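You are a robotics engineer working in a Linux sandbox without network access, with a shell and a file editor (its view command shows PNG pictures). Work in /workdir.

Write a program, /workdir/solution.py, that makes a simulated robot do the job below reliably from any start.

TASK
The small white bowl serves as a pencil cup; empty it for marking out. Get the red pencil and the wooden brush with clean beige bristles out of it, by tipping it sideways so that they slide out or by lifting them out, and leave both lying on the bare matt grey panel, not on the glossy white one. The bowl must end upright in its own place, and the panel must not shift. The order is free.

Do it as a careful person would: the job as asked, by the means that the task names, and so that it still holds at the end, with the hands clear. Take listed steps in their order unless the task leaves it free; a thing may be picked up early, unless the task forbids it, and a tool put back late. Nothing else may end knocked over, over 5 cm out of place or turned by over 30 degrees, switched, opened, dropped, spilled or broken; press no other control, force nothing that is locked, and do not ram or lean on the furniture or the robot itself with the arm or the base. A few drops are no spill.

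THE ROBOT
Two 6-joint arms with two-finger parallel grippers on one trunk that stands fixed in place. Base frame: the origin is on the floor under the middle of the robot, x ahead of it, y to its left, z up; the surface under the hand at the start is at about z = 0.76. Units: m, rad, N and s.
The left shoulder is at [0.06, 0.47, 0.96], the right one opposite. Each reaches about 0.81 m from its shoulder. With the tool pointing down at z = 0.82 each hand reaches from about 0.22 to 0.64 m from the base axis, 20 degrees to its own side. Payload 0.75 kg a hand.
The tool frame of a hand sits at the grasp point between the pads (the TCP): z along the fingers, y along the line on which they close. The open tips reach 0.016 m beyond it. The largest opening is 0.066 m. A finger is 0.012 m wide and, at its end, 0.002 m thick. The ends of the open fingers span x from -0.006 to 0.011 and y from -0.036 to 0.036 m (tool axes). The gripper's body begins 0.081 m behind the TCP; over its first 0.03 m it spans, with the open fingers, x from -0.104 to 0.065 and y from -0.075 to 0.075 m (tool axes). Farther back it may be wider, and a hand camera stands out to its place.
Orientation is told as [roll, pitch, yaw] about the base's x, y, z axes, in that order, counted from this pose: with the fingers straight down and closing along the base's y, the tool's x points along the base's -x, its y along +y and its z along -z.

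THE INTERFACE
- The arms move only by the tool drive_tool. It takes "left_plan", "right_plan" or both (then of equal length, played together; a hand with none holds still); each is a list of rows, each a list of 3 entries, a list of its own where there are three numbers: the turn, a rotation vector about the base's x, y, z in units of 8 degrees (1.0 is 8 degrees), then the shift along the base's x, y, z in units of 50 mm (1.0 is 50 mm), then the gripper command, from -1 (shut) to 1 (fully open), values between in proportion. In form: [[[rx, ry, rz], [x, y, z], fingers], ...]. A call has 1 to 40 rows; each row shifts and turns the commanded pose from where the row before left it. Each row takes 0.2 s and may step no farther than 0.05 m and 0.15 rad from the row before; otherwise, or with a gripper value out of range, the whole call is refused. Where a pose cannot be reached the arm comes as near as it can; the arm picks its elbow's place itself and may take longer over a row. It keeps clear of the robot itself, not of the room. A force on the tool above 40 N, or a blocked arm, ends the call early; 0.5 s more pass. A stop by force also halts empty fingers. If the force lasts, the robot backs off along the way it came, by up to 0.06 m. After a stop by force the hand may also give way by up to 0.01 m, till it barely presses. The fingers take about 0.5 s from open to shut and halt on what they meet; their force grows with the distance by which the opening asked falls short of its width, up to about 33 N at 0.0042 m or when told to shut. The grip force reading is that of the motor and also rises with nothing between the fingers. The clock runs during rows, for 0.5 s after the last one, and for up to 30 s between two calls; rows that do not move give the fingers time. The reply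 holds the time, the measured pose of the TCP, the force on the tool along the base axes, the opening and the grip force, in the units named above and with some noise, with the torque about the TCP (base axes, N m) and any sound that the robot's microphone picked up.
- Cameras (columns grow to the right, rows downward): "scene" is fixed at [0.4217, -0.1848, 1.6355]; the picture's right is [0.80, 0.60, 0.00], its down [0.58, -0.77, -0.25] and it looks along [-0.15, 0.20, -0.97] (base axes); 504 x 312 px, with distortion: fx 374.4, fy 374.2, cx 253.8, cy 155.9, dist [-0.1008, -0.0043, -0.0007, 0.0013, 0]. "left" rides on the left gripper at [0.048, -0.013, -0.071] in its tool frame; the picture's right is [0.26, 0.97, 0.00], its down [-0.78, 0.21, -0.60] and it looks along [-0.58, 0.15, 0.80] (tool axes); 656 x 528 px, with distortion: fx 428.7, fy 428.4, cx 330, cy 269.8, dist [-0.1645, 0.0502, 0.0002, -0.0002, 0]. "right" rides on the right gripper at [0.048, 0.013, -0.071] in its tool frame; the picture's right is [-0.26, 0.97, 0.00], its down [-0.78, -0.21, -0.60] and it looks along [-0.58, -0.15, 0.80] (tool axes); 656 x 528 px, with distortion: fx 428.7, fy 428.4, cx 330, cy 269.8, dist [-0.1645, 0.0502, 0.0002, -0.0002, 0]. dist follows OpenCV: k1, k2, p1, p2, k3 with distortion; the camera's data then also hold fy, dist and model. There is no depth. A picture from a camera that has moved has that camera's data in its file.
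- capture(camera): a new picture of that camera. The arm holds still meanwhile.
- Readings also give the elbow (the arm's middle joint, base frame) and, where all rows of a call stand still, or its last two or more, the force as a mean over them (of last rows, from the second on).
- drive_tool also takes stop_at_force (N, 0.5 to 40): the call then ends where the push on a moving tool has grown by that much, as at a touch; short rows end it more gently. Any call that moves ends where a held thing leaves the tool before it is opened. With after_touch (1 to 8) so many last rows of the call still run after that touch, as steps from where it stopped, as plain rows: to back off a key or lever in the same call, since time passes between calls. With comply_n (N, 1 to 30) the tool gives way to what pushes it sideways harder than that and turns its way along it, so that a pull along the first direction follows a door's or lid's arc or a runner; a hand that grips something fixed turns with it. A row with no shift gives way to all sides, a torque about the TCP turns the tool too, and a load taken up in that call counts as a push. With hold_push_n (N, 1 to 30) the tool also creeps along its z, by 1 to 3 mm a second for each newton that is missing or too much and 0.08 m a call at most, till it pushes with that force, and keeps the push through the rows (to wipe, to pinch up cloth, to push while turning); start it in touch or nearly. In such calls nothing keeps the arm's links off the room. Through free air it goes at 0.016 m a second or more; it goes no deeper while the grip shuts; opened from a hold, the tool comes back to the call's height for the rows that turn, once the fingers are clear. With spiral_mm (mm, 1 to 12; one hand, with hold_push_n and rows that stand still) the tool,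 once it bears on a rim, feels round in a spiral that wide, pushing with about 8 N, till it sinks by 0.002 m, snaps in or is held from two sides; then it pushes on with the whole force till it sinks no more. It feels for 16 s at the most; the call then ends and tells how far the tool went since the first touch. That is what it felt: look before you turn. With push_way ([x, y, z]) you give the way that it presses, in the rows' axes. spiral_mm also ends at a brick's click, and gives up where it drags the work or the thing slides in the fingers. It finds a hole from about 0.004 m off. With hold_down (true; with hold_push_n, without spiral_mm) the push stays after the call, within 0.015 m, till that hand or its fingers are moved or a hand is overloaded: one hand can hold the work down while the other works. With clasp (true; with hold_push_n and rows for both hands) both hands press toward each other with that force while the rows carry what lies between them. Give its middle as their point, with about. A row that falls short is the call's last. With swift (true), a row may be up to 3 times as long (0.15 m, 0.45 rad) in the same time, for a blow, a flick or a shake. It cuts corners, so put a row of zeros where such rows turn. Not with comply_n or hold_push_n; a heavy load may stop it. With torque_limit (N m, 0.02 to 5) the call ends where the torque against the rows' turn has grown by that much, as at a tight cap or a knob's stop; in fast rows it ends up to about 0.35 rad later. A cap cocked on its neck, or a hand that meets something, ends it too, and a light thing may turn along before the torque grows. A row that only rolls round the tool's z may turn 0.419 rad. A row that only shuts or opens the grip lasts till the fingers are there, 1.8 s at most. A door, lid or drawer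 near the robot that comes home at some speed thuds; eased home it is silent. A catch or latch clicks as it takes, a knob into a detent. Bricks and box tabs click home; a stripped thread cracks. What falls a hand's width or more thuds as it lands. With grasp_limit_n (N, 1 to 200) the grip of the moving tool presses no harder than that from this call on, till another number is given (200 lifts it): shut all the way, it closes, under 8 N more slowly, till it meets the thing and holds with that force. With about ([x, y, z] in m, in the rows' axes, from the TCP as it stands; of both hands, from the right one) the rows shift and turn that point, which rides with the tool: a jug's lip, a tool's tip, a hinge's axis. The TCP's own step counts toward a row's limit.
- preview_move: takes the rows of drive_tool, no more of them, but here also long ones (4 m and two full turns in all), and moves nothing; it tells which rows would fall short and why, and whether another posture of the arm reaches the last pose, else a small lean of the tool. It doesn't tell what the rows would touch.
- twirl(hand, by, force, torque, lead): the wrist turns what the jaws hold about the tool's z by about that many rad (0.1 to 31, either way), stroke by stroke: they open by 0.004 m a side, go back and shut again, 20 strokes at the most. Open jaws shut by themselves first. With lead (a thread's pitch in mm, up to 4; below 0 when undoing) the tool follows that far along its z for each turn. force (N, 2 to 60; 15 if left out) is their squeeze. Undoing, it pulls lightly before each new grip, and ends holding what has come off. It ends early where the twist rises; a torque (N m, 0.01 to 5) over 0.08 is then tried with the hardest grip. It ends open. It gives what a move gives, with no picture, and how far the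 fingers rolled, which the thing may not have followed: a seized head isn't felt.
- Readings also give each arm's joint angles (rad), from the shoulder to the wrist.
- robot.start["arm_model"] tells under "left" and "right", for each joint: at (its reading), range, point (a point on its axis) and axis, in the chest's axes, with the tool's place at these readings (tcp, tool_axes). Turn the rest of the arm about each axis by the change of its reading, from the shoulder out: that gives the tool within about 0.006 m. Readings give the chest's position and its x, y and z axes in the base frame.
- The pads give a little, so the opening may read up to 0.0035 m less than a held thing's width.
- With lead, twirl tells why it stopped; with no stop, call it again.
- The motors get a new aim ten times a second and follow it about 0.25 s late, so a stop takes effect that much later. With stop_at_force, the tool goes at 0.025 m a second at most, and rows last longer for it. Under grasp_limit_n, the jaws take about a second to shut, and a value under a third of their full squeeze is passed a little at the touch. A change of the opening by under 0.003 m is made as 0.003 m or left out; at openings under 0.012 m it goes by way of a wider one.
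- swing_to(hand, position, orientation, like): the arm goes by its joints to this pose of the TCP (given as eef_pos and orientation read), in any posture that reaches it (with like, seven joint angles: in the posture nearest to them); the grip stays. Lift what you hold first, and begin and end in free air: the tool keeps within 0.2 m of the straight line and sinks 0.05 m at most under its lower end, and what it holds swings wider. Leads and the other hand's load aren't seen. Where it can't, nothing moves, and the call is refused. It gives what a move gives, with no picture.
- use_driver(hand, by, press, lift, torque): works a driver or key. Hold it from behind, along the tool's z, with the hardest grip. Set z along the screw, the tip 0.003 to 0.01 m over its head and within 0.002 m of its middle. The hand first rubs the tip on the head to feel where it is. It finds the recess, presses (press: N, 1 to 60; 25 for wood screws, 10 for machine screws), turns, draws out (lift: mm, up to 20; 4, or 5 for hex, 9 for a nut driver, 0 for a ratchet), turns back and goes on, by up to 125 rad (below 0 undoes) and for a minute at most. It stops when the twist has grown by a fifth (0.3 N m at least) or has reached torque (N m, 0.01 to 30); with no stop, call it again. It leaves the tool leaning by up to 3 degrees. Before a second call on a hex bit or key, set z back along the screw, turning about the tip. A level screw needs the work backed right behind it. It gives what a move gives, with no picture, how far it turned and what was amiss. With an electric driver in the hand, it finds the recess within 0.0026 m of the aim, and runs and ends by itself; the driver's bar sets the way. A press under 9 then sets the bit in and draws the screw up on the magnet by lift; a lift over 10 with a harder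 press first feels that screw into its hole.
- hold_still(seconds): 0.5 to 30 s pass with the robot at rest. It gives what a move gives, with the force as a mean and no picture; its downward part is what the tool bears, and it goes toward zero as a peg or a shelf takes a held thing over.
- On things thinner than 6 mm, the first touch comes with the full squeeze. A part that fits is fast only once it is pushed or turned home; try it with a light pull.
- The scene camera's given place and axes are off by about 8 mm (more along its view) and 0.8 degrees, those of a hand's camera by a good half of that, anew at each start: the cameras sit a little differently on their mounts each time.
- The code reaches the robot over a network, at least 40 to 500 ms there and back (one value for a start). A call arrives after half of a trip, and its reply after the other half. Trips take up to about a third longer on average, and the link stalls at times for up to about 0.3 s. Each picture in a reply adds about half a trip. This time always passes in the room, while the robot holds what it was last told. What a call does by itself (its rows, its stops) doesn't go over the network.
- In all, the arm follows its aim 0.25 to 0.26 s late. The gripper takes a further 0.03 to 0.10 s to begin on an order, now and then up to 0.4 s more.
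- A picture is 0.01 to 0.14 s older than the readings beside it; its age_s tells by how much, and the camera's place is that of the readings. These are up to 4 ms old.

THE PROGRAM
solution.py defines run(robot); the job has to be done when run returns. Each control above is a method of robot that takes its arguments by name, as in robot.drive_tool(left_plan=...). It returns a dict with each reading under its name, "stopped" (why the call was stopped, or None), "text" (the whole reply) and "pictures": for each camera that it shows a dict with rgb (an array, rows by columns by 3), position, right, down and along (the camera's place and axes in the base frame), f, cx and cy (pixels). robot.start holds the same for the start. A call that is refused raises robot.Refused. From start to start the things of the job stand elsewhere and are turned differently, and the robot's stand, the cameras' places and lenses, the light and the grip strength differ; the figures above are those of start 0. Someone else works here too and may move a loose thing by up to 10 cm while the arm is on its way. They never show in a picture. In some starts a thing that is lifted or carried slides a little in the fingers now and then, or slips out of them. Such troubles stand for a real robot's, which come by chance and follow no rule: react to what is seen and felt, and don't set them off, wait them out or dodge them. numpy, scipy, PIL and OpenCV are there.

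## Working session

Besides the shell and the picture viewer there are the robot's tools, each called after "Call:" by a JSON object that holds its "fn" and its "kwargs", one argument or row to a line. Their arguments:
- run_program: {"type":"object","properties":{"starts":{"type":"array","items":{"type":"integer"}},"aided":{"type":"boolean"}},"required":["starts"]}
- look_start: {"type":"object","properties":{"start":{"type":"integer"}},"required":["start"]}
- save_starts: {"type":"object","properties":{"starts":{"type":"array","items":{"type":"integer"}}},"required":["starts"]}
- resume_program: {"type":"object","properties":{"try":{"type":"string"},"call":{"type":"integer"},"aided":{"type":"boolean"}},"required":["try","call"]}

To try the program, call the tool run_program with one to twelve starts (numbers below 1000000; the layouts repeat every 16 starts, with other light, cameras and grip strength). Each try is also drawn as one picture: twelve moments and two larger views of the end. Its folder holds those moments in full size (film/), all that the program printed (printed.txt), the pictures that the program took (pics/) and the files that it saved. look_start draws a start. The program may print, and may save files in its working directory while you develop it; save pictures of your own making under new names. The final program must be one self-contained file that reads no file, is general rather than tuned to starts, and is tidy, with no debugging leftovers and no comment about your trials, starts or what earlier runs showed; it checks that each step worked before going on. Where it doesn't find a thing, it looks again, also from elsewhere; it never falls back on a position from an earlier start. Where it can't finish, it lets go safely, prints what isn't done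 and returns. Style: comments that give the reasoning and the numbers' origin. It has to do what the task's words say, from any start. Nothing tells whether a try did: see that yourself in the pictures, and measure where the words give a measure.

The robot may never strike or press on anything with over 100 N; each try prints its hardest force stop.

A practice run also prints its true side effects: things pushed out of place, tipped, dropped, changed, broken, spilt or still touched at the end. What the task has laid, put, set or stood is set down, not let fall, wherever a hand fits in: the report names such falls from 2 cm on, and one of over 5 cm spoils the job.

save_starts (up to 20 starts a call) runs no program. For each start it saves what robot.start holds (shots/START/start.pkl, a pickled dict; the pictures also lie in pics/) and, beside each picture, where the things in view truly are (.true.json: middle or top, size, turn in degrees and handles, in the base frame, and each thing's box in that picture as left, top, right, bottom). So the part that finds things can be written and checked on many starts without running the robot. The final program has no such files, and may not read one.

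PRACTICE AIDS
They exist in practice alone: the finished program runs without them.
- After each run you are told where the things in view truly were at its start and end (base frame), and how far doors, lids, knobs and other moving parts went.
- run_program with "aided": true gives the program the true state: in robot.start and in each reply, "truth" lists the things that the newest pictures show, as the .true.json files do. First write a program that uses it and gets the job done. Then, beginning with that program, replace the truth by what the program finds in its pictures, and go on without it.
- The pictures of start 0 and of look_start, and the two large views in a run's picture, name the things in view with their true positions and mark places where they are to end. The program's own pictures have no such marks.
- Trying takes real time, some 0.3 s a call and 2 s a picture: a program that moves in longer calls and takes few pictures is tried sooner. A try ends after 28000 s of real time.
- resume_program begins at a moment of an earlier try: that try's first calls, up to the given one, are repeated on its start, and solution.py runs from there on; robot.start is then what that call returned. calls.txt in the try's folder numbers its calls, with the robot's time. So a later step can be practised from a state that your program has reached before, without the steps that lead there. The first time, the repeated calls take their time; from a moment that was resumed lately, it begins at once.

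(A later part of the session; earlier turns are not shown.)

View /workdir/view/e46.png

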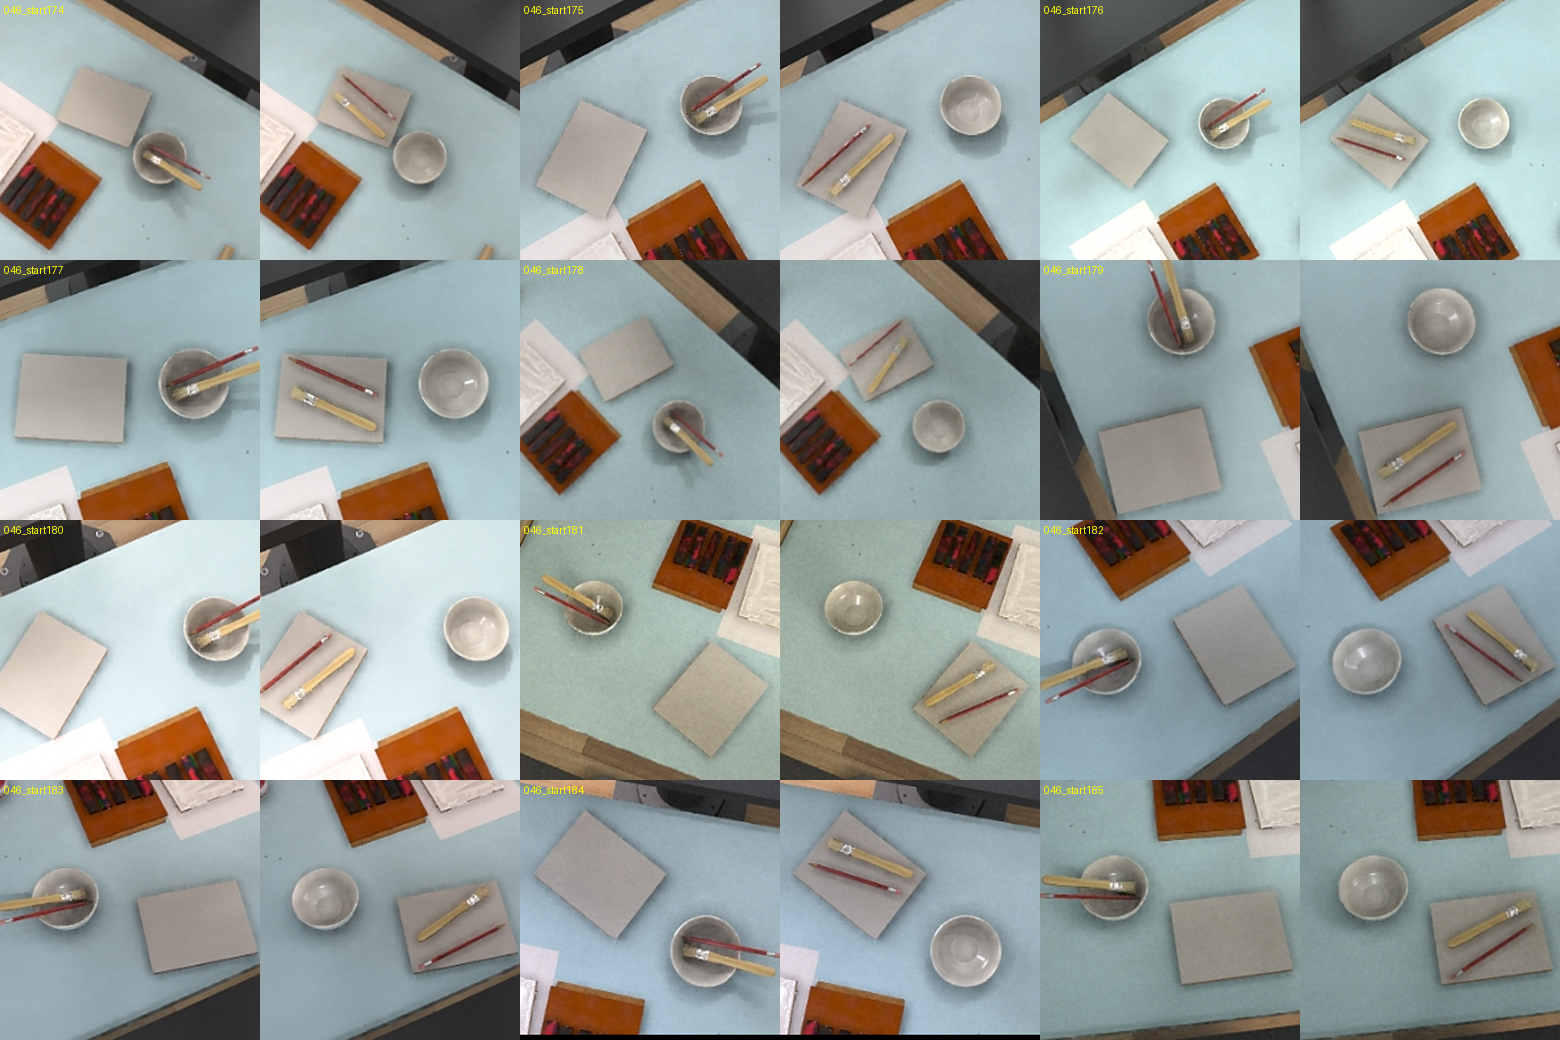

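```bash
cd /workdir && for s in 176 180 181; do echo == $s; cat runs/046_start$s/printed.txt; ls runs/046_start$s runs/046_start$s/pics | head -80; done
```

```text
== 176
Setback: the brush is no longer under the hand
The pencil lies on the grey panel.
The brush lies on the grey panel.
runs/046_start176:
calls.txt
film
film.png
pics
printed.txt
solution.py

runs/046_start176/pics:
000_left.json
000_left.png
000_right.json
000_right.png
000_scene.json
000_scene.png
006_scene.json
006_scene.png
009_left.json
009_left.png
011_left.json
011_left.png
014_left.json
014_left.png
016_left.json
016_left.png
018_left.json
018_left.png
021_left.json
021_left.png
023_left.json
023_left.png
044_scene.json
044_scene.png
047_right.json
047_right.png
049_right.json
049_right.png
051_right.json
051_right.png
054_right.json
054_right.png
056_right.json
056_right.png
059_right.json
059_right.png
061_right.json
061_right.png
065_scene.json
065_scene.png
068_right.json
068_right.png
071_right.json
071_right.png
073_right.json
073_right.png
075_right.json
075_right.png
078_right.json
078_right.png
080_right.json
080_right.png
100_scene.json
100_scene.png
102_left.json
102_left.png
105_left.json
105_left.png
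107_left.json
107_left.png
109_left.json
109_left.png
111_left.json
111_left.png
114_left.json
114_left.png
134_scene.json
134_scene.png
136_right.json
136_right.png
138_right.json
== 180
Setback: the brush has moved
The pencil lies on the grey panel.
The brush lies on the grey panel.
runs/046_start180:
calls.txt
film
film.png
pics
printed.txt
solution.py

runs/046_start180/pics:
000_left.json
000_left.png
000_right.json
000_right.png
000_scene.json
000_scene.png
006_scene.json
006_scene.png
009_left.json
009_left.png
011_left.json
011_left.png
014_left.json
014_left.png
016_left.json
016_left.png
018_left.json
018_left.png
021_left.json
021_left.png
023_left.json
023_left.png
043_scene.json
043_scene.png
046_right.json
046_right.png
048_right.json
048_right.png
050_right.json
050_right.png
053_right.json
053_right.png
055_right.json
055_right.png
057_right.json
057_right.png
060_right.json
060_right.png
064_scene.json
064_scene.png
067_right.json
067_right.png
069_right.json
069_right.png
071_right.json
071_right.png
074_right.json
074_right.png
076_right.json
076_right.png
078_right.json
078_right.png
100_scene.json
100_scene.png
103_left.json
103_left.png
105_left.json
105_left.png
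107_left.json
107_left.png
110_left.json
110_left.png
112_left.json
112_left.png
114_left.json
114_left.png
133_scene.json
133_scene.png
135_right.json
135_right.png
138_right.json
== 181
Setback: the pencil is no longer under the hand
The pencil lies on the grey panel.
The brush lies on the grey panel.
runs/046_start181:
calls.txt
film
film.png
pics
printed.txt
solution.py

runs/046_start181/pics:
000_left.json
000_left.png
000_right.json
000_right.png
000_scene.json
000_scene.png
006_scene.json
006_scene.png
009_left.json
009_left.png
011_left.json
011_left.png
014_left.json
014_left.png
016_left.json
016_left.png
018_left.json
018_left.png
021_left.json
021_left.png
023_left.json
023_left.png
043_scene.json
043_scene.png
046_left.json
046_left.png
048_left.json
048_left.png
051_left.json
051_left.png
053_left.json
053_left.png
055_left.json
055_left.png
058_left.json
058_left.png
078_scene.json
078_scene.png
081_right.json
081_right.png
083_right.json
083_right.png
086_right.json
086_right.png
088_right.json
088_right.png
090_right.json
090_right.png
092_right.json
092_right.png
095_right.json
095_right.png
098_scene.json
098_scene.png
100_right.json
100_right.png
103_right.json
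103_right.png
105_right.json
105_right.png
107_right.json
107_right.png
109_right.json
109_right.png
111_right.json
111_right.png
132_scene.json
132_scene.png
```

```bash
cd /workdir && python - <<'E'
from PIL import Image, ImageDraw
pairs=[(176,'044','065'),(180,'043','064'),(181,'078','098')]
W=Image.new('RGB',(2*756,3*468))
for i,(s,a,b) in enumerate(pairs):
    for j,k in enumerate((a,b)):
        im=Image.open(f'runs/046_start{s}/pics/{k}_scene.png').convert('RGB').resize((756,468),Image.LANCZOS)
        ImageDraw.Draw(im).text((5,5),f'{s} {k}',fill=(255,255,0))
        W.paste(im,(j*756,i*468))
W.save('view/setb46.png')
E
```

```text
(no output)
```

View /workdir/view/setb46.png

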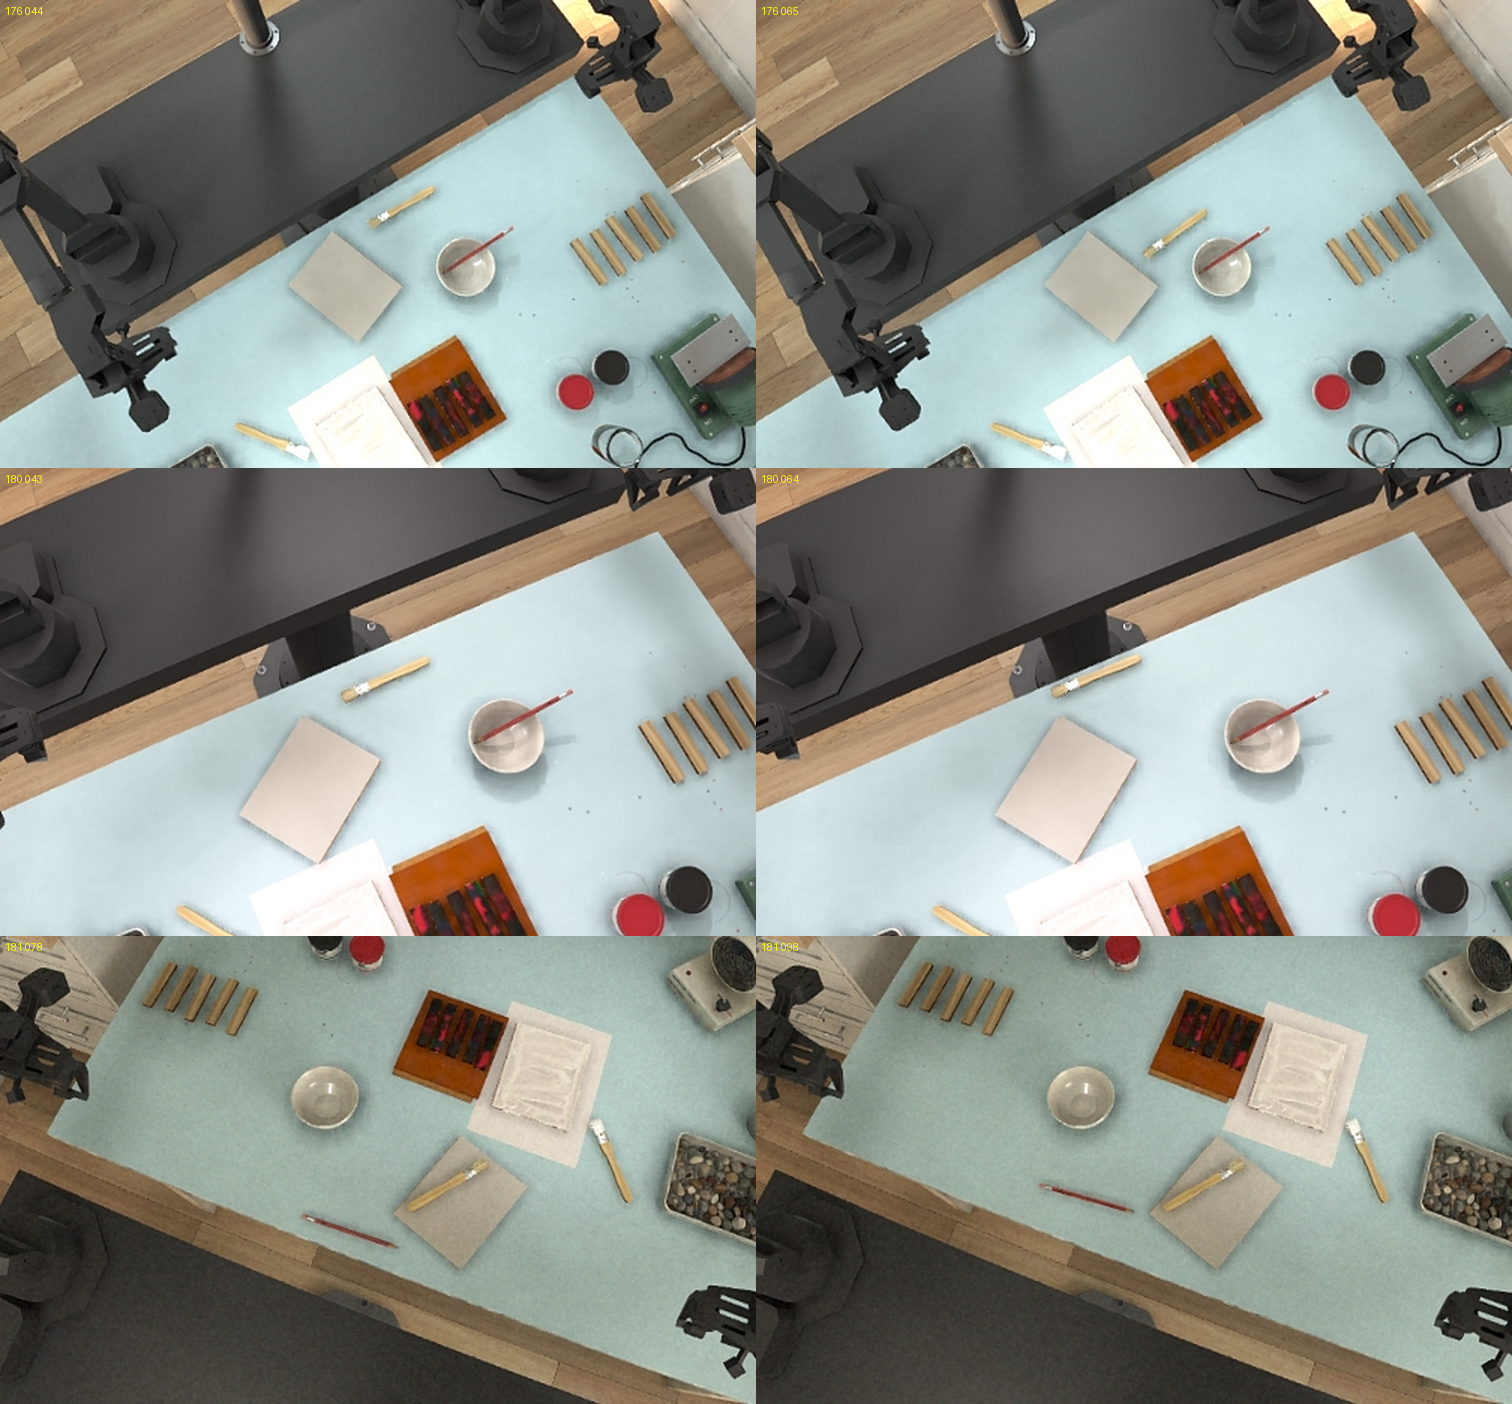

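Call:
{"fn": "run_program", "kwargs": {
  "starts": [186,187,188,189,190,191,192,193,194,195,196,197],
  "aided": false
}}

```text
start 186: the program ran to its end; ended at 117 s after 63 calls; force stops 0; side effects: none; picture: runs/047_start186/film.png
truly, at the start (base frame, m): pencil middle [0.435, 0.099, 0.81], turned -90.0 degrees; bare panel top [0.429, -0.172, 0.768], turned -158.0 degrees; paint brush middle [0.46, 0.099, 0.809], turned -93.0 degrees; bare panel middle [0.429, -0.172, 0.764], turned -156.0 degrees; small bowl middle [0.45, 0.06, 0.786], turned -90.0 degrees; painted board middle [0.655, -0.114, 0.764], turned -91.0 degrees; red-tipped slat middle [0.677, -0.182, 0.772], turned -92.0 degrees; paper sheet middle [0.65, -0.3, 0.76], its own corners [[0.501, -0.195, 0.76], [0.501, -0.405, 0.761], [0.798, -0.405, 0.761], [0.798, -0.195, 0.76]], 100% lying open; glued panel middle [0.657, -0.293, 0.764], turned -88.0 degrees; blue-dabbed slat middle [0.681, -0.155, 0.772], turned -91.0 degrees; unpainted slat middle [0.58, 0.3, 0.764], turned -89.0 degrees; red-streaked slat middle [0.682, -0.122, 0.772], turned -92.0 degrees; pink-and-green slat middle [0.682, -0.089, 0.772], turned -90.0 degrees; glue brush middle [0.54, -0.463, 0.764], turned 38.0 degrees; red-blotched slat middle [0.682, -0.059, 0.772], turned -88.0 degrees; unpainted slat middle [0.586, 0.348, 0.764], turned -90.0 degrees
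truly, at the end (base frame, m): pencil middle [0.414, -0.187, 0.772], turned -92.0 degrees; bare panel top [0.429, -0.172, 0.768], turned -158.0 degrees; paint brush middle [0.452, -0.165, 0.772], turned -90.0 degrees; veined round pebble middle [0.491, -0.59, 0.767], turned 66.0 degrees; chipped pebble middle [0.506, -0.59, 0.768], turned 111.0 degrees; round pebble middle [0.5, -0.606, 0.769], turned -29.0 degrees; small veined angular pebble middle [0.515, -0.58, 0.767], turned 22.0 degrees; glue brush middle [0.54, -0.463, 0.764], turned 38.0 degrees; speckled round pebble middle [0.499, -0.623, 0.767], turned -142.0 degrees; large angular pebble middle [0.529, -0.591, 0.771], turned -136.0 degrees; veined angular pebble middle [0.518, -0.614, 0.767], turned 40.0 degrees; small veined round pebble middle [0.499, -0.637, 0.767], turned -80.0 degrees; speckled long pebble middle [0.512, -0.629, 0.766], turned 34.0 degrees; unpainted slat middle [0.58, 0.492, 0.764], turned -91.0 degrees; long pebble middle [0.552, -0.58, 0.767], turned 14.0 degrees; speckled round pebble middle [0.515, -0.644, 0.77], turned -163.0 degrees
The pencil lies on the grey panel.
The brush lies on the grey panel.

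start 187: the program ran to its end; ended at 104 s after 63 calls; force stops 0; side effects: none; picture: runs/047_start187/film.png
truly, at the start (base frame, m): pencil middle [0.435, 0.049, 0.81], turned -90.0 degrees; bare panel top [0.418, -0.232, 0.768], turned -72.0 degrees; paint brush middle [0.46, 0.049, 0.809], turned -93.0 degrees; bare panel middle [0.418, -0.232, 0.764], turned -70.0 degrees; small bowl middle [0.45, 0.01, 0.786], turned -90.0 degrees; painted board middle [0.655, -0.164, 0.764], turned -91.0 degrees; red-tipped slat middle [0.677, -0.232, 0.772], turned -92.0 degrees; paper sheet middle [0.65, -0.35, 0.76], its own corners [[0.502, -0.245, 0.76], [0.502, -0.455, 0.761], [0.798, -0.455, 0.761], [0.799, -0.245, 0.76]], 100% lying open; glued panel middle [0.657, -0.343, 0.764], turned -88.0 degrees; blue-dabbed slat middle [0.681, -0.205, 0.772], turned -91.0 degrees; red-streaked slat middle [0.682, -0.172, 0.772], turned -92.0 degrees; pink-and-green slat middle [0.682, -0.138, 0.772], turned -90.0 degrees; glue brush middle [0.54, -0.513, 0.764], turned 38.0 degrees; red-blotched slat middle [0.682, -0.109, 0.772], turned -88.0 degrees; unpainted slat middle [0.58, 0.25, 0.764], turned -89.0 degrees; unpainted slat middle [0.586, 0.298, 0.764], turned -90.0 degrees
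truly, at the end (base frame, m): pencil middle [0.422, -0.247, 0.772], turned -135.0 degrees; bare panel top [0.418, -0.232, 0.768], turned -72.0 degrees; paint brush middle [0.401, -0.194, 0.772], turned -140.0 degrees; glue brush middle [0.54, -0.513, 0.764], turned 38.0 degrees; veined round pebble middle [0.491, -0.64, 0.767], turned 66.0 degrees; chipped pebble middle [0.506, -0.64, 0.768], turned 111.0 degrees; small veined angular pebble middle [0.515, -0.63, 0.767], turned 22.0 degrees; round pebble middle [0.5, -0.656, 0.769], turned -29.0 degrees; unpainted slat middle [0.58, 0.442, 0.764], turned -91.0 degrees; bare panel middle [0.418, -0.232, 0.764], turned -70.0 degrees; large angular pebble middle [0.529, -0.641, 0.771], turned -136.0 degrees; speckled round pebble middle [0.5, -0.673, 0.767], turned -142.0 degrees; unpainted slat middle [0.586, 0.394, 0.764], turned -90.0 degrees; veined angular pebble middle [0.519, -0.664, 0.767], turned 40.0 degrees; small veined round pebble middle [0.499, -0.687, 0.767], turned -80.0 degrees; long pebble middle [0.552, -0.63, 0.767], turned 14.0 degrees
The pencil lies on the grey panel.
The brush lies on the grey panel.

start 188: the program ran to its end; ended at 102 s after 65 calls; force stops 0; side effects: none; picture: runs/047_start188/film.png
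truly, at the start (base frame, m): pencil middle [0.435, 0.099, 0.81], turned -90.0 degrees; bare panel top [0.389, -0.119, 0.768], turned -6.0 degrees; paint brush middle [0.46, 0.099, 0.809], turned -93.0 degrees; bare panel middle [0.389, -0.119, 0.764], turned -4.0 degrees; small bowl middle [0.45, 0.06, 0.786], turned -90.0 degrees; unpainted slat middle [0.58, 0.3, 0.764], turned -89.0 degrees; painted board middle [0.655, -0.114, 0.764], turned -91.0 degrees; red-tipped slat middle [0.677, -0.182, 0.772], turned -92.0 degrees; blue-dabbed slat middle [0.681, -0.155, 0.772], turned -91.0 degrees; red-streaked slat middle [0.682, -0.122, 0.772], turned -92.0 degrees; pink-and-green slat middle [0.682, -0.088, 0.772], turned -90.0 degrees; unpainted slat middle [0.586, 0.348, 0.764], turned -90.0 degrees; red-blotched slat middle [0.682, -0.059, 0.772], turned -88.0 degrees; paper sheet middle [0.65, -0.3, 0.76], its own corners [[0.502, -0.195, 0.76], [0.502, -0.405, 0.761], [0.798, -0.405, 0.761], [0.799, -0.195, 0.76]], 100% lying open; unpainted slat middle [0.58, 0.396, 0.764], turned -87.0 degrees; glued panel middle [0.657, -0.293, 0.764], turned -88.0 degrees
truly, at the end (base frame, m): pencil middle [0.417, -0.123, 0.772], turned -116.0 degrees; bare panel top [0.389, -0.119, 0.768], turned -6.0 degrees; paint brush middle [0.339, -0.116, 0.772], turned -97.0 degrees; veined round pebble middle [0.491, -0.59, 0.767], turned 66.0 degrees; chipped pebble middle [0.506, -0.59, 0.768], turned 111.0 degrees; round pebble middle [0.5, -0.606, 0.769], turned -29.0 degrees; small veined angular pebble middle [0.515, -0.58, 0.767], turned 22.0 degrees; glue brush middle [0.54, -0.463, 0.764], turned 38.0 degrees; speckled round pebble middle [0.5, -0.623, 0.767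], turned -142.0 degrees; large angular pebble middle [0.529, -0.591, 0.771], turned -136.0 degrees; veined angular pebble middle [0.519, -0.614, 0.767], turned 40.0 degrees; small veined round pebble middle [0.499, -0.637, 0.767], turned -80.0 degrees; speckled long pebble middle [0.512, -0.629, 0.766], turned 34.0 degrees; speckled round pebble middle [0.5, -0.655, 0.767], turned 147.0 degrees; long pebble middle [0.552, -0.58, 0.767], turned 14.0 degrees; speckled round pebble middle [0.515, -0.644, 0.77], turned -163.0 degrees
The pencil lies on the grey panel.
The brush lies on the grey panel.

start 189: the program ran to its end; ended at 115 s after 63 calls; force stops 0; side effects: none; picture: runs/047_start189/film.png
truly, at the start (base frame, m): pencil middle [0.435, 0.049, 0.81], turned -90.0 degrees; bare panel top [0.393, -0.167, 0.768], turned 72.0 degrees; paint brush middle [0.46, 0.049, 0.809], turned -93.0 degrees; small bowl middle [0.45, 0.01, 0.786], turned -90.0 degrees; bare panel middle [0.393, -0.167, 0.764], turned 74.0 degrees; unpainted slat middle [0.58, 0.25, 0.764], turned -89.0 degrees; unpainted slat middle [0.586, 0.298, 0.764], turned -90.0 degrees; unpainted slat middle [0.58, 0.346, 0.764], turned -87.0 degrees; unpainted slat middle [0.586, 0.394, 0.764], turned -90.0 degrees; red-blotched slat middle [0.682, -0.109, 0.772], turned -88.0 degrees; lid middle [0.78, 0.15, 0.806], turned -90.0 degrees; lid middle [0.78, 0.06, 0.806], turned -90.0 degrees; painted board middle [0.655, -0.164, 0.764], turned -91.0 degrees; unpainted slat middle [0.58, 0.442, 0.764], turned -91.0 degrees; black paint pot middle [0.78, 0.15, 0.784], turned -90.0 degrees; pink-and-green slat middle [0.682, -0.139, 0.772], turned -90.0 degrees
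truly, at the end (base frame, m): pencil middle [0.388, -0.195, 0.772], turned -175.0 degrees; bare panel top [0.393, -0.167, 0.768], turned 72.0 degrees; paint brush middle [0.404, -0.148, 0.772], turned -177.0 degrees; glue brush middle [0.54, -0.513, 0.764], turned 38.0 degrees; veined round pebble middle [0.491, -0.64, 0.767], turned 66.0 degrees; chipped pebble middle [0.506, -0.64, 0.768], turned 111.0 degrees; small veined angular pebble middle [0.515, -0.63, 0.767], turned 22.0 degrees; unpainted slat middle [0.58, 0.442, 0.764], turned -91.0 degrees; large angular pebble middle [0.529, -0.641, 0.771], turned -136.0 degrees; unpainted slat middle [0.586, 0.394, 0.764], turned -90.0 degrees; veined angular pebble middle [0.518, -0.664, 0.767], turned 40.0 degrees; long pebble middle [0.552, -0.63, 0.767], turned 14.0 degrees; unpainted slat middle [0.58, 0.346, 0.764], turned -87.0 degrees; angular pebble middle [0.537, -0.665, 0.769], turned -60.0 degrees; angular pebble middle [0.546, -0.65, 0.768], turned 112.0 degrees; speckled chipped pebble middle [0.563, -0.643, 0.768], turned 171.0 degrees
The pencil lies on the grey panel.
The brush lies on the grey panel.

start 190: the program ran to its end; ended at 116 s after 63 calls; force stops 0; side effects: none; picture: runs/047_start190/film.png
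truly, at the start (base frame, m): pencil middle [0.435, 0.049, 0.81], turned -90.0 degrees; bare panel top [0.412, -0.176, 0.768], turned 10.0 degrees; paint brush middle [0.46, 0.049, 0.809], turned -93.0 degrees; bare panel middle [0.412, -0.176, 0.764], turned 12.0 degrees; small bowl middle [0.45, 0.01, 0.786], turned -90.0 degrees; unpainted slat middle [0.58, 0.25, 0.764], turned -89.0 degrees; unpainted slat middle [0.586, 0.298, 0.764], turned -90.0 degrees; unpainted slat middle [0.58, 0.346, 0.764], turned -87.0 degrees; painted board middle [0.655, -0.164, 0.764], turned -91.0 degrees; pink-and-green slat middle [0.682, -0.139, 0.772], turned -90.0 degrees; red-streaked slat middle [0.682, -0.172, 0.772], turned -92.0 degrees; blue-dabbed slat middle [0.681, -0.205, 0.772], turned -91.0 degrees; red-blotched slat middle [0.682, -0.109, 0.772], turned -88.0 degrees
truly, at the end (base frame, m): pencil middle [0.385, -0.179, 0.772], turned -97.0 degrees; bare panel top [0.412, -0.176, 0.768], turned 10.0 degrees; paint brush middle [0.435, -0.167, 0.772], turned -96.0 degrees; glue brush middle [0.54, -0.513, 0.764], turned 38.0 degrees; veined round pebble middle [0.491, -0.64, 0.767], turned 66.0 degrees; chipped pebble middle [0.506, -0.64, 0.768], turned 111.0 degrees; small veined angular pebble middle [0.515, -0.63, 0.767], turned 22.0 degrees; round pebble middle [0.5, -0.656, 0.769], turned -29.0 degrees; unpainted slat middle [0.58, 0.442, 0.764], turned -91.0 degrees; large angular pebble middle [0.529, -0.641, 0.771], turned -136.0 degrees; speckled round pebble middle [0.499, -0.673, 0.767], turned -142.0 degrees; unpainted slat middle [0.586, 0.394, 0.764], turned -90.0 degrees; veined angular pebble middle [0.518, -0.664, 0.767], turned 40.0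 degrees; long pebble middle [0.552, -0.63, 0.767], turned 14.0 degrees; unpainted slat middle [0.58, 0.346, 0.764], turned -87.0 degrees; angular pebble middle [0.537, -0.665, 0.769], turned -60.0 degrees
The pencil lies on the grey panel.
The brush lies on the grey panel.

start 191: the program ran to its end; ended at 219 s after 122 calls; force stops 0; side effects: none; picture: runs/047_start191/film.png
truly, at the start (base frame, m): pencil middle [0.435, 0.149, 0.81], turned -90.0 degrees; bare panel top [0.415, -0.138, 0.768], turned 33.0 degrees; paint brush middle [0.46, 0.149, 0.809], turned -93.0 degrees; small bowl middle [0.45, 0.11, 0.786], turned -90.0 degrees; bare panel middle [0.415, -0.138, 0.764], turned 35.0 degrees; unpainted slat middle [0.58, 0.35, 0.764], turned -89.0 degrees; unpainted slat middle [0.586, 0.398, 0.764], turned -90.0 degrees; unpainted slat middle [0.58, 0.446, 0.764], turned -87.0 degrees; unpainted slat middle [0.586, 0.494, 0.764], turned -90.0 degrees; painted board middle [0.655, -0.064, 0.764], turned -91.0 degrees; unpainted slat middle [0.58, 0.542, 0.764], turned -91.0 degrees; red-tipped slat middle [0.677, -0.132, 0.772], turned -92.0 degrees; blue-dabbed slat middle [0.681, -0.105, 0.772], turned -91.0 degrees; red-streaked slat middle [0.682, -0.072, 0.772], turned -92.0 degrees; paper sheet middle [0.65, -0.25, 0.76], its own corners [[0.501, -0.145, 0.76], [0.501, -0.355, 0.761], [0.798, -0.355, 0.761], [0.798, -0.145, 0.76]], 100% lying open; glued panel middle [0.657, -0.243, 0.764], turned -88.0 degrees
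truly, at the end (base frame, m): pencil middle [0.393, -0.16, 0.772], turned -76.0 degrees; bare panel top [0.415, -0.138, 0.768], turned 33.0 degrees; paint brush middle [0.431, -0.123, 0.772], turned -75.0 degrees; veined round pebble middle [0.491, -0.54, 0.767], turned 66.0 degrees; small long pebble middle [0.5, -0.528, 0.766], turned -166.0 degrees; round pebble middle [0.5, -0.556, 0.769], turned -29.0 degrees; chipped pebble middle [0.506, -0.54, 0.768], turned 111.0 degrees; small veined angular pebble middle [0.515, -0.53, 0.767], turned 22.0 degrees; speckled round pebble middle [0.499, -0.573, 0.767], turned -142.0 degrees; small veined round pebble middle [0.499, -0.587, 0.767], turned -80.0 degrees; large angular pebble middle [0.529, -0.541, 0.771], turned -136.0 degrees; veined angular pebble middle [0.518, -0.564, 0.767], turned 40.0 degrees; speckled long pebble middle [0.512, -0.579, 0.766], turned 34.0 degrees; speckled round pebble middle [0.5, -0.605, 0.767], turned 147.0 degrees; speckled round pebble middle [0.515, -0.594, 0.77], turned -163.0 degrees; round pebble middle [0.495, -0.624, 0.77], turned 125.0 degrees
The pencil lies on the grey panel.
The brush lies on the grey panel.

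start 192: the program ran to its end; ended at 172 s after 109 calls; force stops 0; side effects: none; picture: runs/047_start192/film.png
truly, at the start (base frame, m): pencil middle [0.435, 0.149, 0.81], turned -90.0 degrees; bare panel top [0.348, -0.121, 0.768], turned -72.0 degrees; paint brush middle [0.46, 0.149, 0.809], turned -93.0 degrees; bare panel middle [0.348, -0.121, 0.764], turned -70.0 degrees; small bowl middle [0.45, 0.11, 0.786], turned -90.0 degrees; unpainted slat middle [0.58, 0.35, 0.764], turned -89.0 degrees; painted board middle [0.655, -0.064, 0.764], turned -91.0 degrees; red-tipped slat middle [0.677, -0.132, 0.772], turned -92.0 degrees; blue-dabbed slat middle [0.681, -0.105, 0.772], turned -91.0 degrees; red-streaked slat middle [0.682, -0.072, 0.772], turned -92.0 degrees; unpainted slat middle [0.586, 0.398, 0.764], turned -90.0 degrees; pink-and-green slat middle [0.682, -0.039, 0.772], turned -90.0 degrees; red-blotched slat middle [0.682, -0.009, 0.772], turned -88.0 degrees; paper sheet middle [0.65, -0.25, 0.76], its own corners [[0.501, -0.145, 0.76], [0.501, -0.355, 0.761], [0.798, -0.355, 0.761], [0.798, -0.145, 0.76]], 100% lying open; glued panel middle [0.657, -0.243, 0.764], turned -88.0 degrees; unpainted slat middle [0.58, 0.446, 0.764], turned -87.0 degrees
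truly, at the end (base frame, m): pencil middle [0.351, -0.139, 0.772], turned 175.0 degrees; bare panel top [0.348, -0.121, 0.768], turned -72.0 degrees; paint brush middle [0.34, -0.088, 0.772], turned -6.0 degrees; veined round pebble middle [0.491, -0.54, 0.767], turned 66.0 degrees; small long pebble middle [0.5, -0.528, 0.766], turned -166.0 degrees; round pebble middle [0.5, -0.556, 0.769], turned -29.0 degrees; chipped pebble middle [0.506, -0.54, 0.768], turned 111.0 degrees; small veined angular pebble middle [0.515, -0.53, 0.767], turned 22.0 degrees; speckled round pebble middle [0.499, -0.573, 0.767], turned -142.0 degrees; small veined round pebble middle [0.499, -0.587, 0.767], turned -80.0 degrees; large angular pebble middle [0.529, -0.541, 0.771], turned -136.0 degrees; veined angular pebble middle [0.518, -0.564, 0.767], turned 40.0 degrees; speckled long pebble middle [0.512, -0.579, 0.766], turned 34.0 degrees; speckled round pebble middle [0.5, -0.605, 0.767], turned 147.0 degrees; speckled round pebble middle [0.515, -0.594, 0.77], turned -163.0 degrees; round pebble middle [0.495, -0.624, 0.77], turned 125.0 degrees
Setback: the pencil is no longer under the hand
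The pencil lies on the grey panel.
The brush lies on the grey panel.

start 193: the program ran to its end; ended at 103 s after 73 calls; force stops 0; side effects: none; picture: runs/047_start193/film.png
truly, at the start (base frame, m): pencil middle [0.435, 0.049, 0.81], turned -90.0 degrees; bare panel top [0.393, -0.197, 0.768], turned 155.0 degrees; paint brush middle [0.46, 0.049, 0.809], turned -93.0 degrees; small bowl middle [0.45, 0.01, 0.786], turned -90.0 degrees; bare panel middle [0.393, -0.197, 0.764], turned 157.0 degrees; unpainted slat middle [0.58, 0.25, 0.764], turned -89.0 degrees; unpainted slat middle [0.586, 0.298, 0.764], turned -90.0 degrees; painted board middle [0.655, -0.164, 0.764], turned -91.0 degrees; red-tipped slat middle [0.677, -0.232, 0.772], turned -92.0 degrees; blue-dabbed slat middle [0.681, -0.205, 0.772], turned -91.0 degrees; red-streaked slat middle [0.682, -0.172, 0.772], turned -92.0 degrees; paper sheet middle [0.65, -0.35, 0.76], its own corners [[0.501, -0.245, 0.76], [0.501, -0.455, 0.761], [0.798, -0.455, 0.761], [0.798, -0.245, 0.76]], 100% lying open; unpainted slat middle [0.58, 0.346, 0.764], turned -87.0 degrees; glued panel middle [0.657, -0.343, 0.764], turned -88.0 degrees; pink-and-green slat middle [0.682, -0.139, 0.772], turned -90.0 degrees; red-blotched slat middle [0.682, -0.109, 0.772], turned -88.0 degrees
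truly, at the end (base frame, m): pencil middle [0.364, -0.184, 0.772], turned -134.0 degrees; bare panel top [0.393, -0.197, 0.768], turned 155.0 degrees; paint brush middle [0.416, -0.198, 0.772], turned -129.0 degrees; glue brush middle [0.54, -0.513, 0.764], turned 38.0 degrees; veined round pebble middle [0.491, -0.64, 0.767], turned 66.0 degrees; chipped pebble middle [0.506, -0.64, 0.768], turned 111.0 degrees; unpainted slat middle [0.58, 0.442, 0.764], turned -91.0 degrees; small veined angular pebble middle [0.515, -0.63, 0.767], turned 22.0 degrees; round pebble middle [0.5, -0.656, 0.769], turned -29.0 degrees; unpainted slat middle [0.586, 0.394, 0.764], turned -90.0 degrees; large angular pebble middle [0.529, -0.641, 0.771], turned -136.0 degrees; bare panel middle [0.393, -0.197, 0.764], turned 157.0 degrees; veined angular pebble middle [0.518, -0.664, 0.767], turned 40.0 degrees; unpainted slat middle [0.58, 0.346, 0.764], turned -87.0 degrees; long pebble middle [0.552, -0.63, 0.767], turned 14.0 degrees; angular pebble middle [0.546, -0.65, 0.768], turned 112.0 degrees
The pencil lies on the grey panel.
The brush lies on the grey panel.

start 194: the program ran to its end; ended at 101 s after 63 calls; force stops 0; side effects: none; picture: runs/047_start194/film.png
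truly, at the start (base frame, m): pencil middle [0.485, 0.049, 0.81], turned -90.0 degrees; bare panel top [0.465, -0.208, 0.768], turned -109.0 degrees; paint brush middle [0.51, 0.049, 0.809], turned -93.0 degrees; small bowl middle [0.5, 0.01, 0.786], turned -90.0 degrees; bare panel middle [0.465, -0.208, 0.764], turned -107.0 degrees; unpainted slat middle [0.63, 0.25, 0.764], turned -89.0 degrees; unpainted slat middle [0.636, 0.298, 0.764], turned -90.0 degrees; unpainted slat middle [0.63, 0.346, 0.764], turned -87.0 degrees; unpainted slat middle [0.636, 0.394, 0.764], turned -90.0 degrees; painted board middle [0.705, -0.164, 0.764], turned -91.0 degrees; red-blotched slat middle [0.732, -0.109, 0.772], turned -88.0 degrees; red-tipped slat middle [0.727, -0.232, 0.772], turned -92.0 degrees; blue-dabbed slat middle [0.731, -0.205, 0.772], turned -91.0 degrees; red-streaked slat middle [0.732, -0.172, 0.772], turned -92.0 degrees; pink-and-green slat middle [0.732, -0.139, 0.772], turned -90.0 degrees; unpainted slat middle [0.63, 0.442, 0.764], turned -91.0 degrees
truly, at the end (base frame, m): pencil middle [0.452, -0.246, 0.772], turned 176.0 degrees; bare panel top [0.465, -0.208, 0.768], turned -109.0 degrees; paint brush middle [0.476, -0.19, 0.772], turned 175.0 degrees; veined round pebble middle [0.541, -0.64, 0.767], turned 66.0 degrees; glue brush middle [0.59, -0.513, 0.764], turned 38.0 degrees; chipped pebble middle [0.556, -0.64, 0.768], turned 111.0 degrees; small veined angular pebble middle [0.565, -0.63, 0.767], turned 22.0 degrees; bare panel middle [0.465, -0.208, 0.764], turned -107.0 degrees; round pebble middle [0.55, -0.656, 0.769], turned -29.0 degrees; speckled round pebble middle [0.549, -0.673, 0.767], turned -142.0 degrees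; unpainted slat middle [0.63, 0.442, 0.764], turned -91.0 degrees; large angular pebble middle [0.579, -0.641, 0.771], turned -136.0 degrees; veined angular pebble middle [0.568, -0.664, 0.767], turned 40.0 degrees; small veined round pebble middle [0.549, -0.687, 0.767], turned -80.0 degrees; speckled long pebble middle [0.562, -0.68, 0.766], turned 34.0 degrees; unpainted slat middle [0.636, 0.394, 0.764], turned -90.0 degrees
The pencil lies on the grey panel.
The brush lies on the grey panel.

start 195: the program ran to its end; ended at 115 s after 74 calls; force stops 0; side effects: none; picture: runs/047_start195/film.png
truly, at the start (base frame, m): pencil middle [0.435, 0.049, 0.81], turned -90.0 degrees; bare panel top [0.321, -0.201, 0.768], turned -102.0 degrees; paint brush middle [0.46, 0.049, 0.809], turned -93.0 degrees; bare panel middle [0.321, -0.201, 0.764], turned -100.0 degrees; small bowl middle [0.45, 0.01, 0.786], turned -90.0 degrees; painted board middle [0.655, -0.164, 0.764], turned -91.0 degrees; red-streaked slat middle [0.682, -0.172, 0.772], turned -92.0 degrees; blue-dabbed slat middle [0.681, -0.205, 0.772], turned -91.0 degrees; red-tipped slat middle [0.677, -0.232, 0.772], turned -92.0 degrees; pink-and-green slat middle [0.682, -0.139, 0.772], turned -90.0 degrees; red-blotched slat middle [0.682, -0.109, 0.772], turned -88.0 degrees; paper sheet middle [0.65, -0.35, 0.76], its own corners [[0.501, -0.245, 0.76], [0.501, -0.455, 0.761], [0.798, -0.455, 0.761], [0.798, -0.245, 0.76]], 100% lying open; glued panel middle [0.657, -0.343, 0.764], turned -88.0 degrees; unpainted slat middle [0.58, 0.25, 0.764], turned -89.0 degrees; unpainted slat middle [0.586, 0.298, 0.764], turned -90.0 degrees; glue brush middle [0.54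, -0.513, 0.764], turned 38.0 degrees
truly, at the end (base frame, m): pencil middle [0.314, -0.23, 0.772], turned -170.0 degrees; bare panel top [0.321, -0.201, 0.768], turned -102.0 degrees; paint brush middle [0.326, -0.18, 0.772], turned -170.0 degrees; glue brush middle [0.54, -0.513, 0.764], turned 38.0 degrees; veined round pebble middle [0.491, -0.64, 0.767], turned 66.0 degrees; chipped pebble middle [0.506, -0.64, 0.768], turned 111.0 degrees; small veined angular pebble middle [0.515, -0.63, 0.767], turned 22.0 degrees; round pebble middle [0.5, -0.656, 0.769], turned -29.0 degrees; unpainted slat middle [0.58, 0.442, 0.764], turned -91.0 degrees; bare panel middle [0.321, -0.201, 0.764], turned -100.0 degrees; large angular pebble middle [0.529, -0.641, 0.771], turned -136.0 degrees; speckled round pebble middle [0.499, -0.673, 0.767], turned -142.0 degrees; veined angular pebble middle [0.518, -0.664, 0.767], turned 40.0 degrees; unpainted slat middle [0.586, 0.394, 0.764], turned -90.0 degrees; long pebble middle [0.552, -0.63, 0.767], turned 14.0 degrees; speckled long pebble middle [0.512, -0.679, 0.766], turned 34.0 degrees
The pencil lies on the grey panel.
The brush lies on the grey panel.

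start 196: the program ran to its end; ended at 262 s after 166 calls; force stops 0; side effects: none; picture: runs/047_start196/film.png
truly, at the start (base frame, m): pencil middle [0.485, 0.199, 0.81], turned -90.0 degrees; bare panel top [0.437, -0.152, 0.768], turned -147.0 degrees; paint brush middle [0.51, 0.199, 0.809], turned -93.0 degrees; small bowl middle [0.5, 0.16, 0.786], turned -90.0 degrees; bare panel middle [0.437, -0.152, 0.764], turned -145.0 degrees; unpainted slat middle [0.63, 0.4, 0.764], turned -89.0 degrees
truly, at the end (base frame, m): pencil middle [0.415, -0.169, 0.772], turned -74.0 degrees; bare panel top [0.437, -0.152, 0.768], turned -147.0 degrees; paint brush middle [0.456, -0.136, 0.772], turned -74.0 degrees; veined round pebble middle [0.541, -0.49, 0.767], turned 66.0 degrees; round pebble middle [0.55, -0.506, 0.769], turned -29.0 degrees; speckled round pebble middle [0.549, -0.523, 0.767], turned -142.0 degrees; chipped pebble middle [0.556, -0.49, 0.768], turned 111.0 degrees; small veined round pebble middle [0.549, -0.537, 0.767], turned -80.0 degrees; speckled round pebble middle [0.55, -0.555, 0.767], turned 147.0 degrees; round pebble middle [0.545, -0.574, 0.77], turned 125.0 degrees; small veined angular pebble middle [0.565, -0.48, 0.767], turned 22.0 degrees; speckled long pebble middle [0.562, -0.53, 0.766], turned 34.0 degrees; veined angular pebble middle [0.568, -0.514, 0.767], turned 40.0 degrees; speckled round pebble middle [0.565, -0.544, 0.77], turned -163.0 degrees; speckled round pebble middle [0.547, -0.596, 0.768], turned -159.0 degrees; large angular pebble middle [0.579, -0.491, 0.771], turned -136.0 degrees
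Setback: the brush is no longer under the hand
The pencil lies on the grey panel.
The brush lies on the grey panel.

start 197: the program ran to its end; ended at 267 s after 162 calls; force stops 1, the hardest at 40 N; side effects: none; picture: runs/047_start197/film.png
truly, at the start (base frame, m): pencil middle [0.485, 0.199, 0.81], turned -90.0 degrees; bare panel top [0.419, -0.128, 0.768], turned -111.0 degrees; paint brush middle [0.51, 0.199, 0.809], turned -93.0 degrees; small bowl middle [0.5, 0.16, 0.786], turned -90.0 degrees; bare panel middle [0.419, -0.128, 0.764], turned -109.0 degrees; unpainted slat middle [0.63, 0.4, 0.764], turned -89.0 degrees; unpainted slat middle [0.636, 0.448, 0.764], turned -90.0 degrees; unpainted slat middle [0.63, 0.496, 0.764], turned -87.0 degrees; unpainted slat middle [0.636, 0.544, 0.764], turned -90.0 degrees; unpainted slat middle [0.63, 0.592, 0.764], turned -91.0 degrees
truly, at the end (base frame, m): pencil middle [0.406, -0.155, 0.772], turned -41.0 degrees; bare panel top [0.419, -0.128, 0.768], turned -112.0 degrees; paint brush middle [0.433, -0.094, 0.772], turned -34.0 degrees; small long pebble middle [0.55, -0.478, 0.766], turned -166.0 degrees; round pebble middle [0.55, -0.506, 0.769], turned -29.0 degrees; speckled round pebble middle [0.55, -0.523, 0.767], turned -142.0 degrees; chipped pebble middle [0.556, -0.49, 0.768], turned 111.0 degrees; small veined round pebble middle [0.549, -0.537, 0.767], turned -80.0 degrees; small veined angular pebble middle [0.565, -0.48, 0.767], turned 22.0 degrees; speckled round pebble middle [0.55, -0.555, 0.767], turned 147.0 degrees; round pebble middle [0.545, -0.574, 0.77], turned 125.0 degrees; speckled long pebble middle [0.562, -0.529, 0.766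], turned 34.0 degrees; veined angular pebble middle [0.569, -0.514, 0.767], turned 40.0 degrees; speckled round pebble middle [0.565, -0.544, 0.77], turned -163.0 degrees; large angular pebble middle [0.579, -0.491, 0.771], turned -136.0 degrees; speckled round pebble middle [0.547, -0.596, 0.768], turned -159.0 degrees
Setback: the pencil is no longer under the hand
Setback: the right arm stopped: stopped in row 4 (right hand): the force on the tool passed its limit at 40 N (the readings are from after the stop); the commanded pose is now the measured one
The pencil lies on the grey panel.
The brush lies on the grey panel.
```

```bash
cd /workdir && python dev/endcheck.py view/e47.png runs/047_start* && cat runs/047_start197/calls.txt | cut -c1-220 | sed -n 95,170p
```

```text
047_start186 bowl shift 0.2 mm radius 60.1 -> 60.3 scene pics 3
047_start187 bowl shift 0.4 mm radius 61.0 -> 61.6 scene pics 3
047_start188 bowl shift 1.3 mm radius 60.6 -> 60.9 scene pics 3
047_start189 bowl shift 0.2 mm radius 61.5 -> 61.8 scene pics 3
047_start190 bowl shift 0.3 mm radius 62.4 -> 62.3 scene pics 3
047_start191 bowl shift 0.3 mm radius 62.4 -> 62.4 scene pics 5
047_start192 bowl shift 0.6 mm radius 63.3 -> 63.0 scene pics 5
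047_start193 bowl shift 0.4 mm radius 61.4 -> 61.0 scene pics 3
047_start194 bowl shift 0.1 mm radius 61.3 -> 61.4 scene pics 3
047_start195 bowl shift 0.4 mm radius 61.1 -> 61.2 scene pics 3
047_start196 bowl shift 0.2 mm radius 60.5 -> 60.7 scene pics 7
047_start197 bowl shift 0.1 mm radius 60.7 -> 60.8 scene pics 7
95 151.2 s drive_tool
96 152.4 s drive_tool
97 154.3 s drive_tool
98 158.7 s drive_tool
99 159.6 s swing_to
100 159.6 s capture
101 166.4 s drive_tool
102 166.4 s capture
103 168.7 s drive_tool
104 168.8 s capture
105 170.3 s drive_tool
106 170.3 s capture
107 171.8 s drive_tool
108 171.9 s capture
109 180.9 s drive_tool
110 182.1 s drive_tool
111 182.2 s capture
112 183.8 s drive_tool
113 183.9 s capture
114 185.0 s drive_tool
115 189.0 s drive_tool
116 190.4 s drive_tool
117 191.6 s drive_tool
118 192.9 s drive_tool
119 193.9 s drive_tool
120 196.0 s drive_tool
121 200.4 s drive_tool
122 203.2 s drive_tool
123 204.6 s drive_tool
124 206.0 s drive_tool
125 207.2 s drive_tool
126 208.2 s drive_tool
127 209.9 s drive_tool
128 211.5 s drive_tool
129 215.9 s drive_tool
130 215.9 s capture
131 221.5 s drive_tool
132 221.6 s capture
133 227.6 s drive_tool
134 233.5 s drive_tool
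135 233.6 s capture
136 234.9 s drive_tool
137 234.9 s capture
138 236.0 s drive_tool
139 236.1 s capture
140 237.6 s drive_tool
141 237.6 s capture
142 240.2 s drive_tool
143 240.2 s capture
144 241.7 s drive_tool
145 241.8 s capture
146 243.1 s drive_tool
147 244.7 s drive_tool
148 246.0 s drive_tool
149 247.2 s drive_tool
150 248.6 s drive_tool
151 249.5 s drive_tool
152 251.5 s drive_tool
153 253.7 s drive_tool
154 255.8 s drive_tool
155 257.2 s drive_tool
156 258.6 s drive_tool
157 259.8 s drive_tool
158 260.7 s drive_tool
159 262.7 s drive_tool
160 264.1 s drive_tool
161 267.0 s drive_tool
162 267.1 s capture
```

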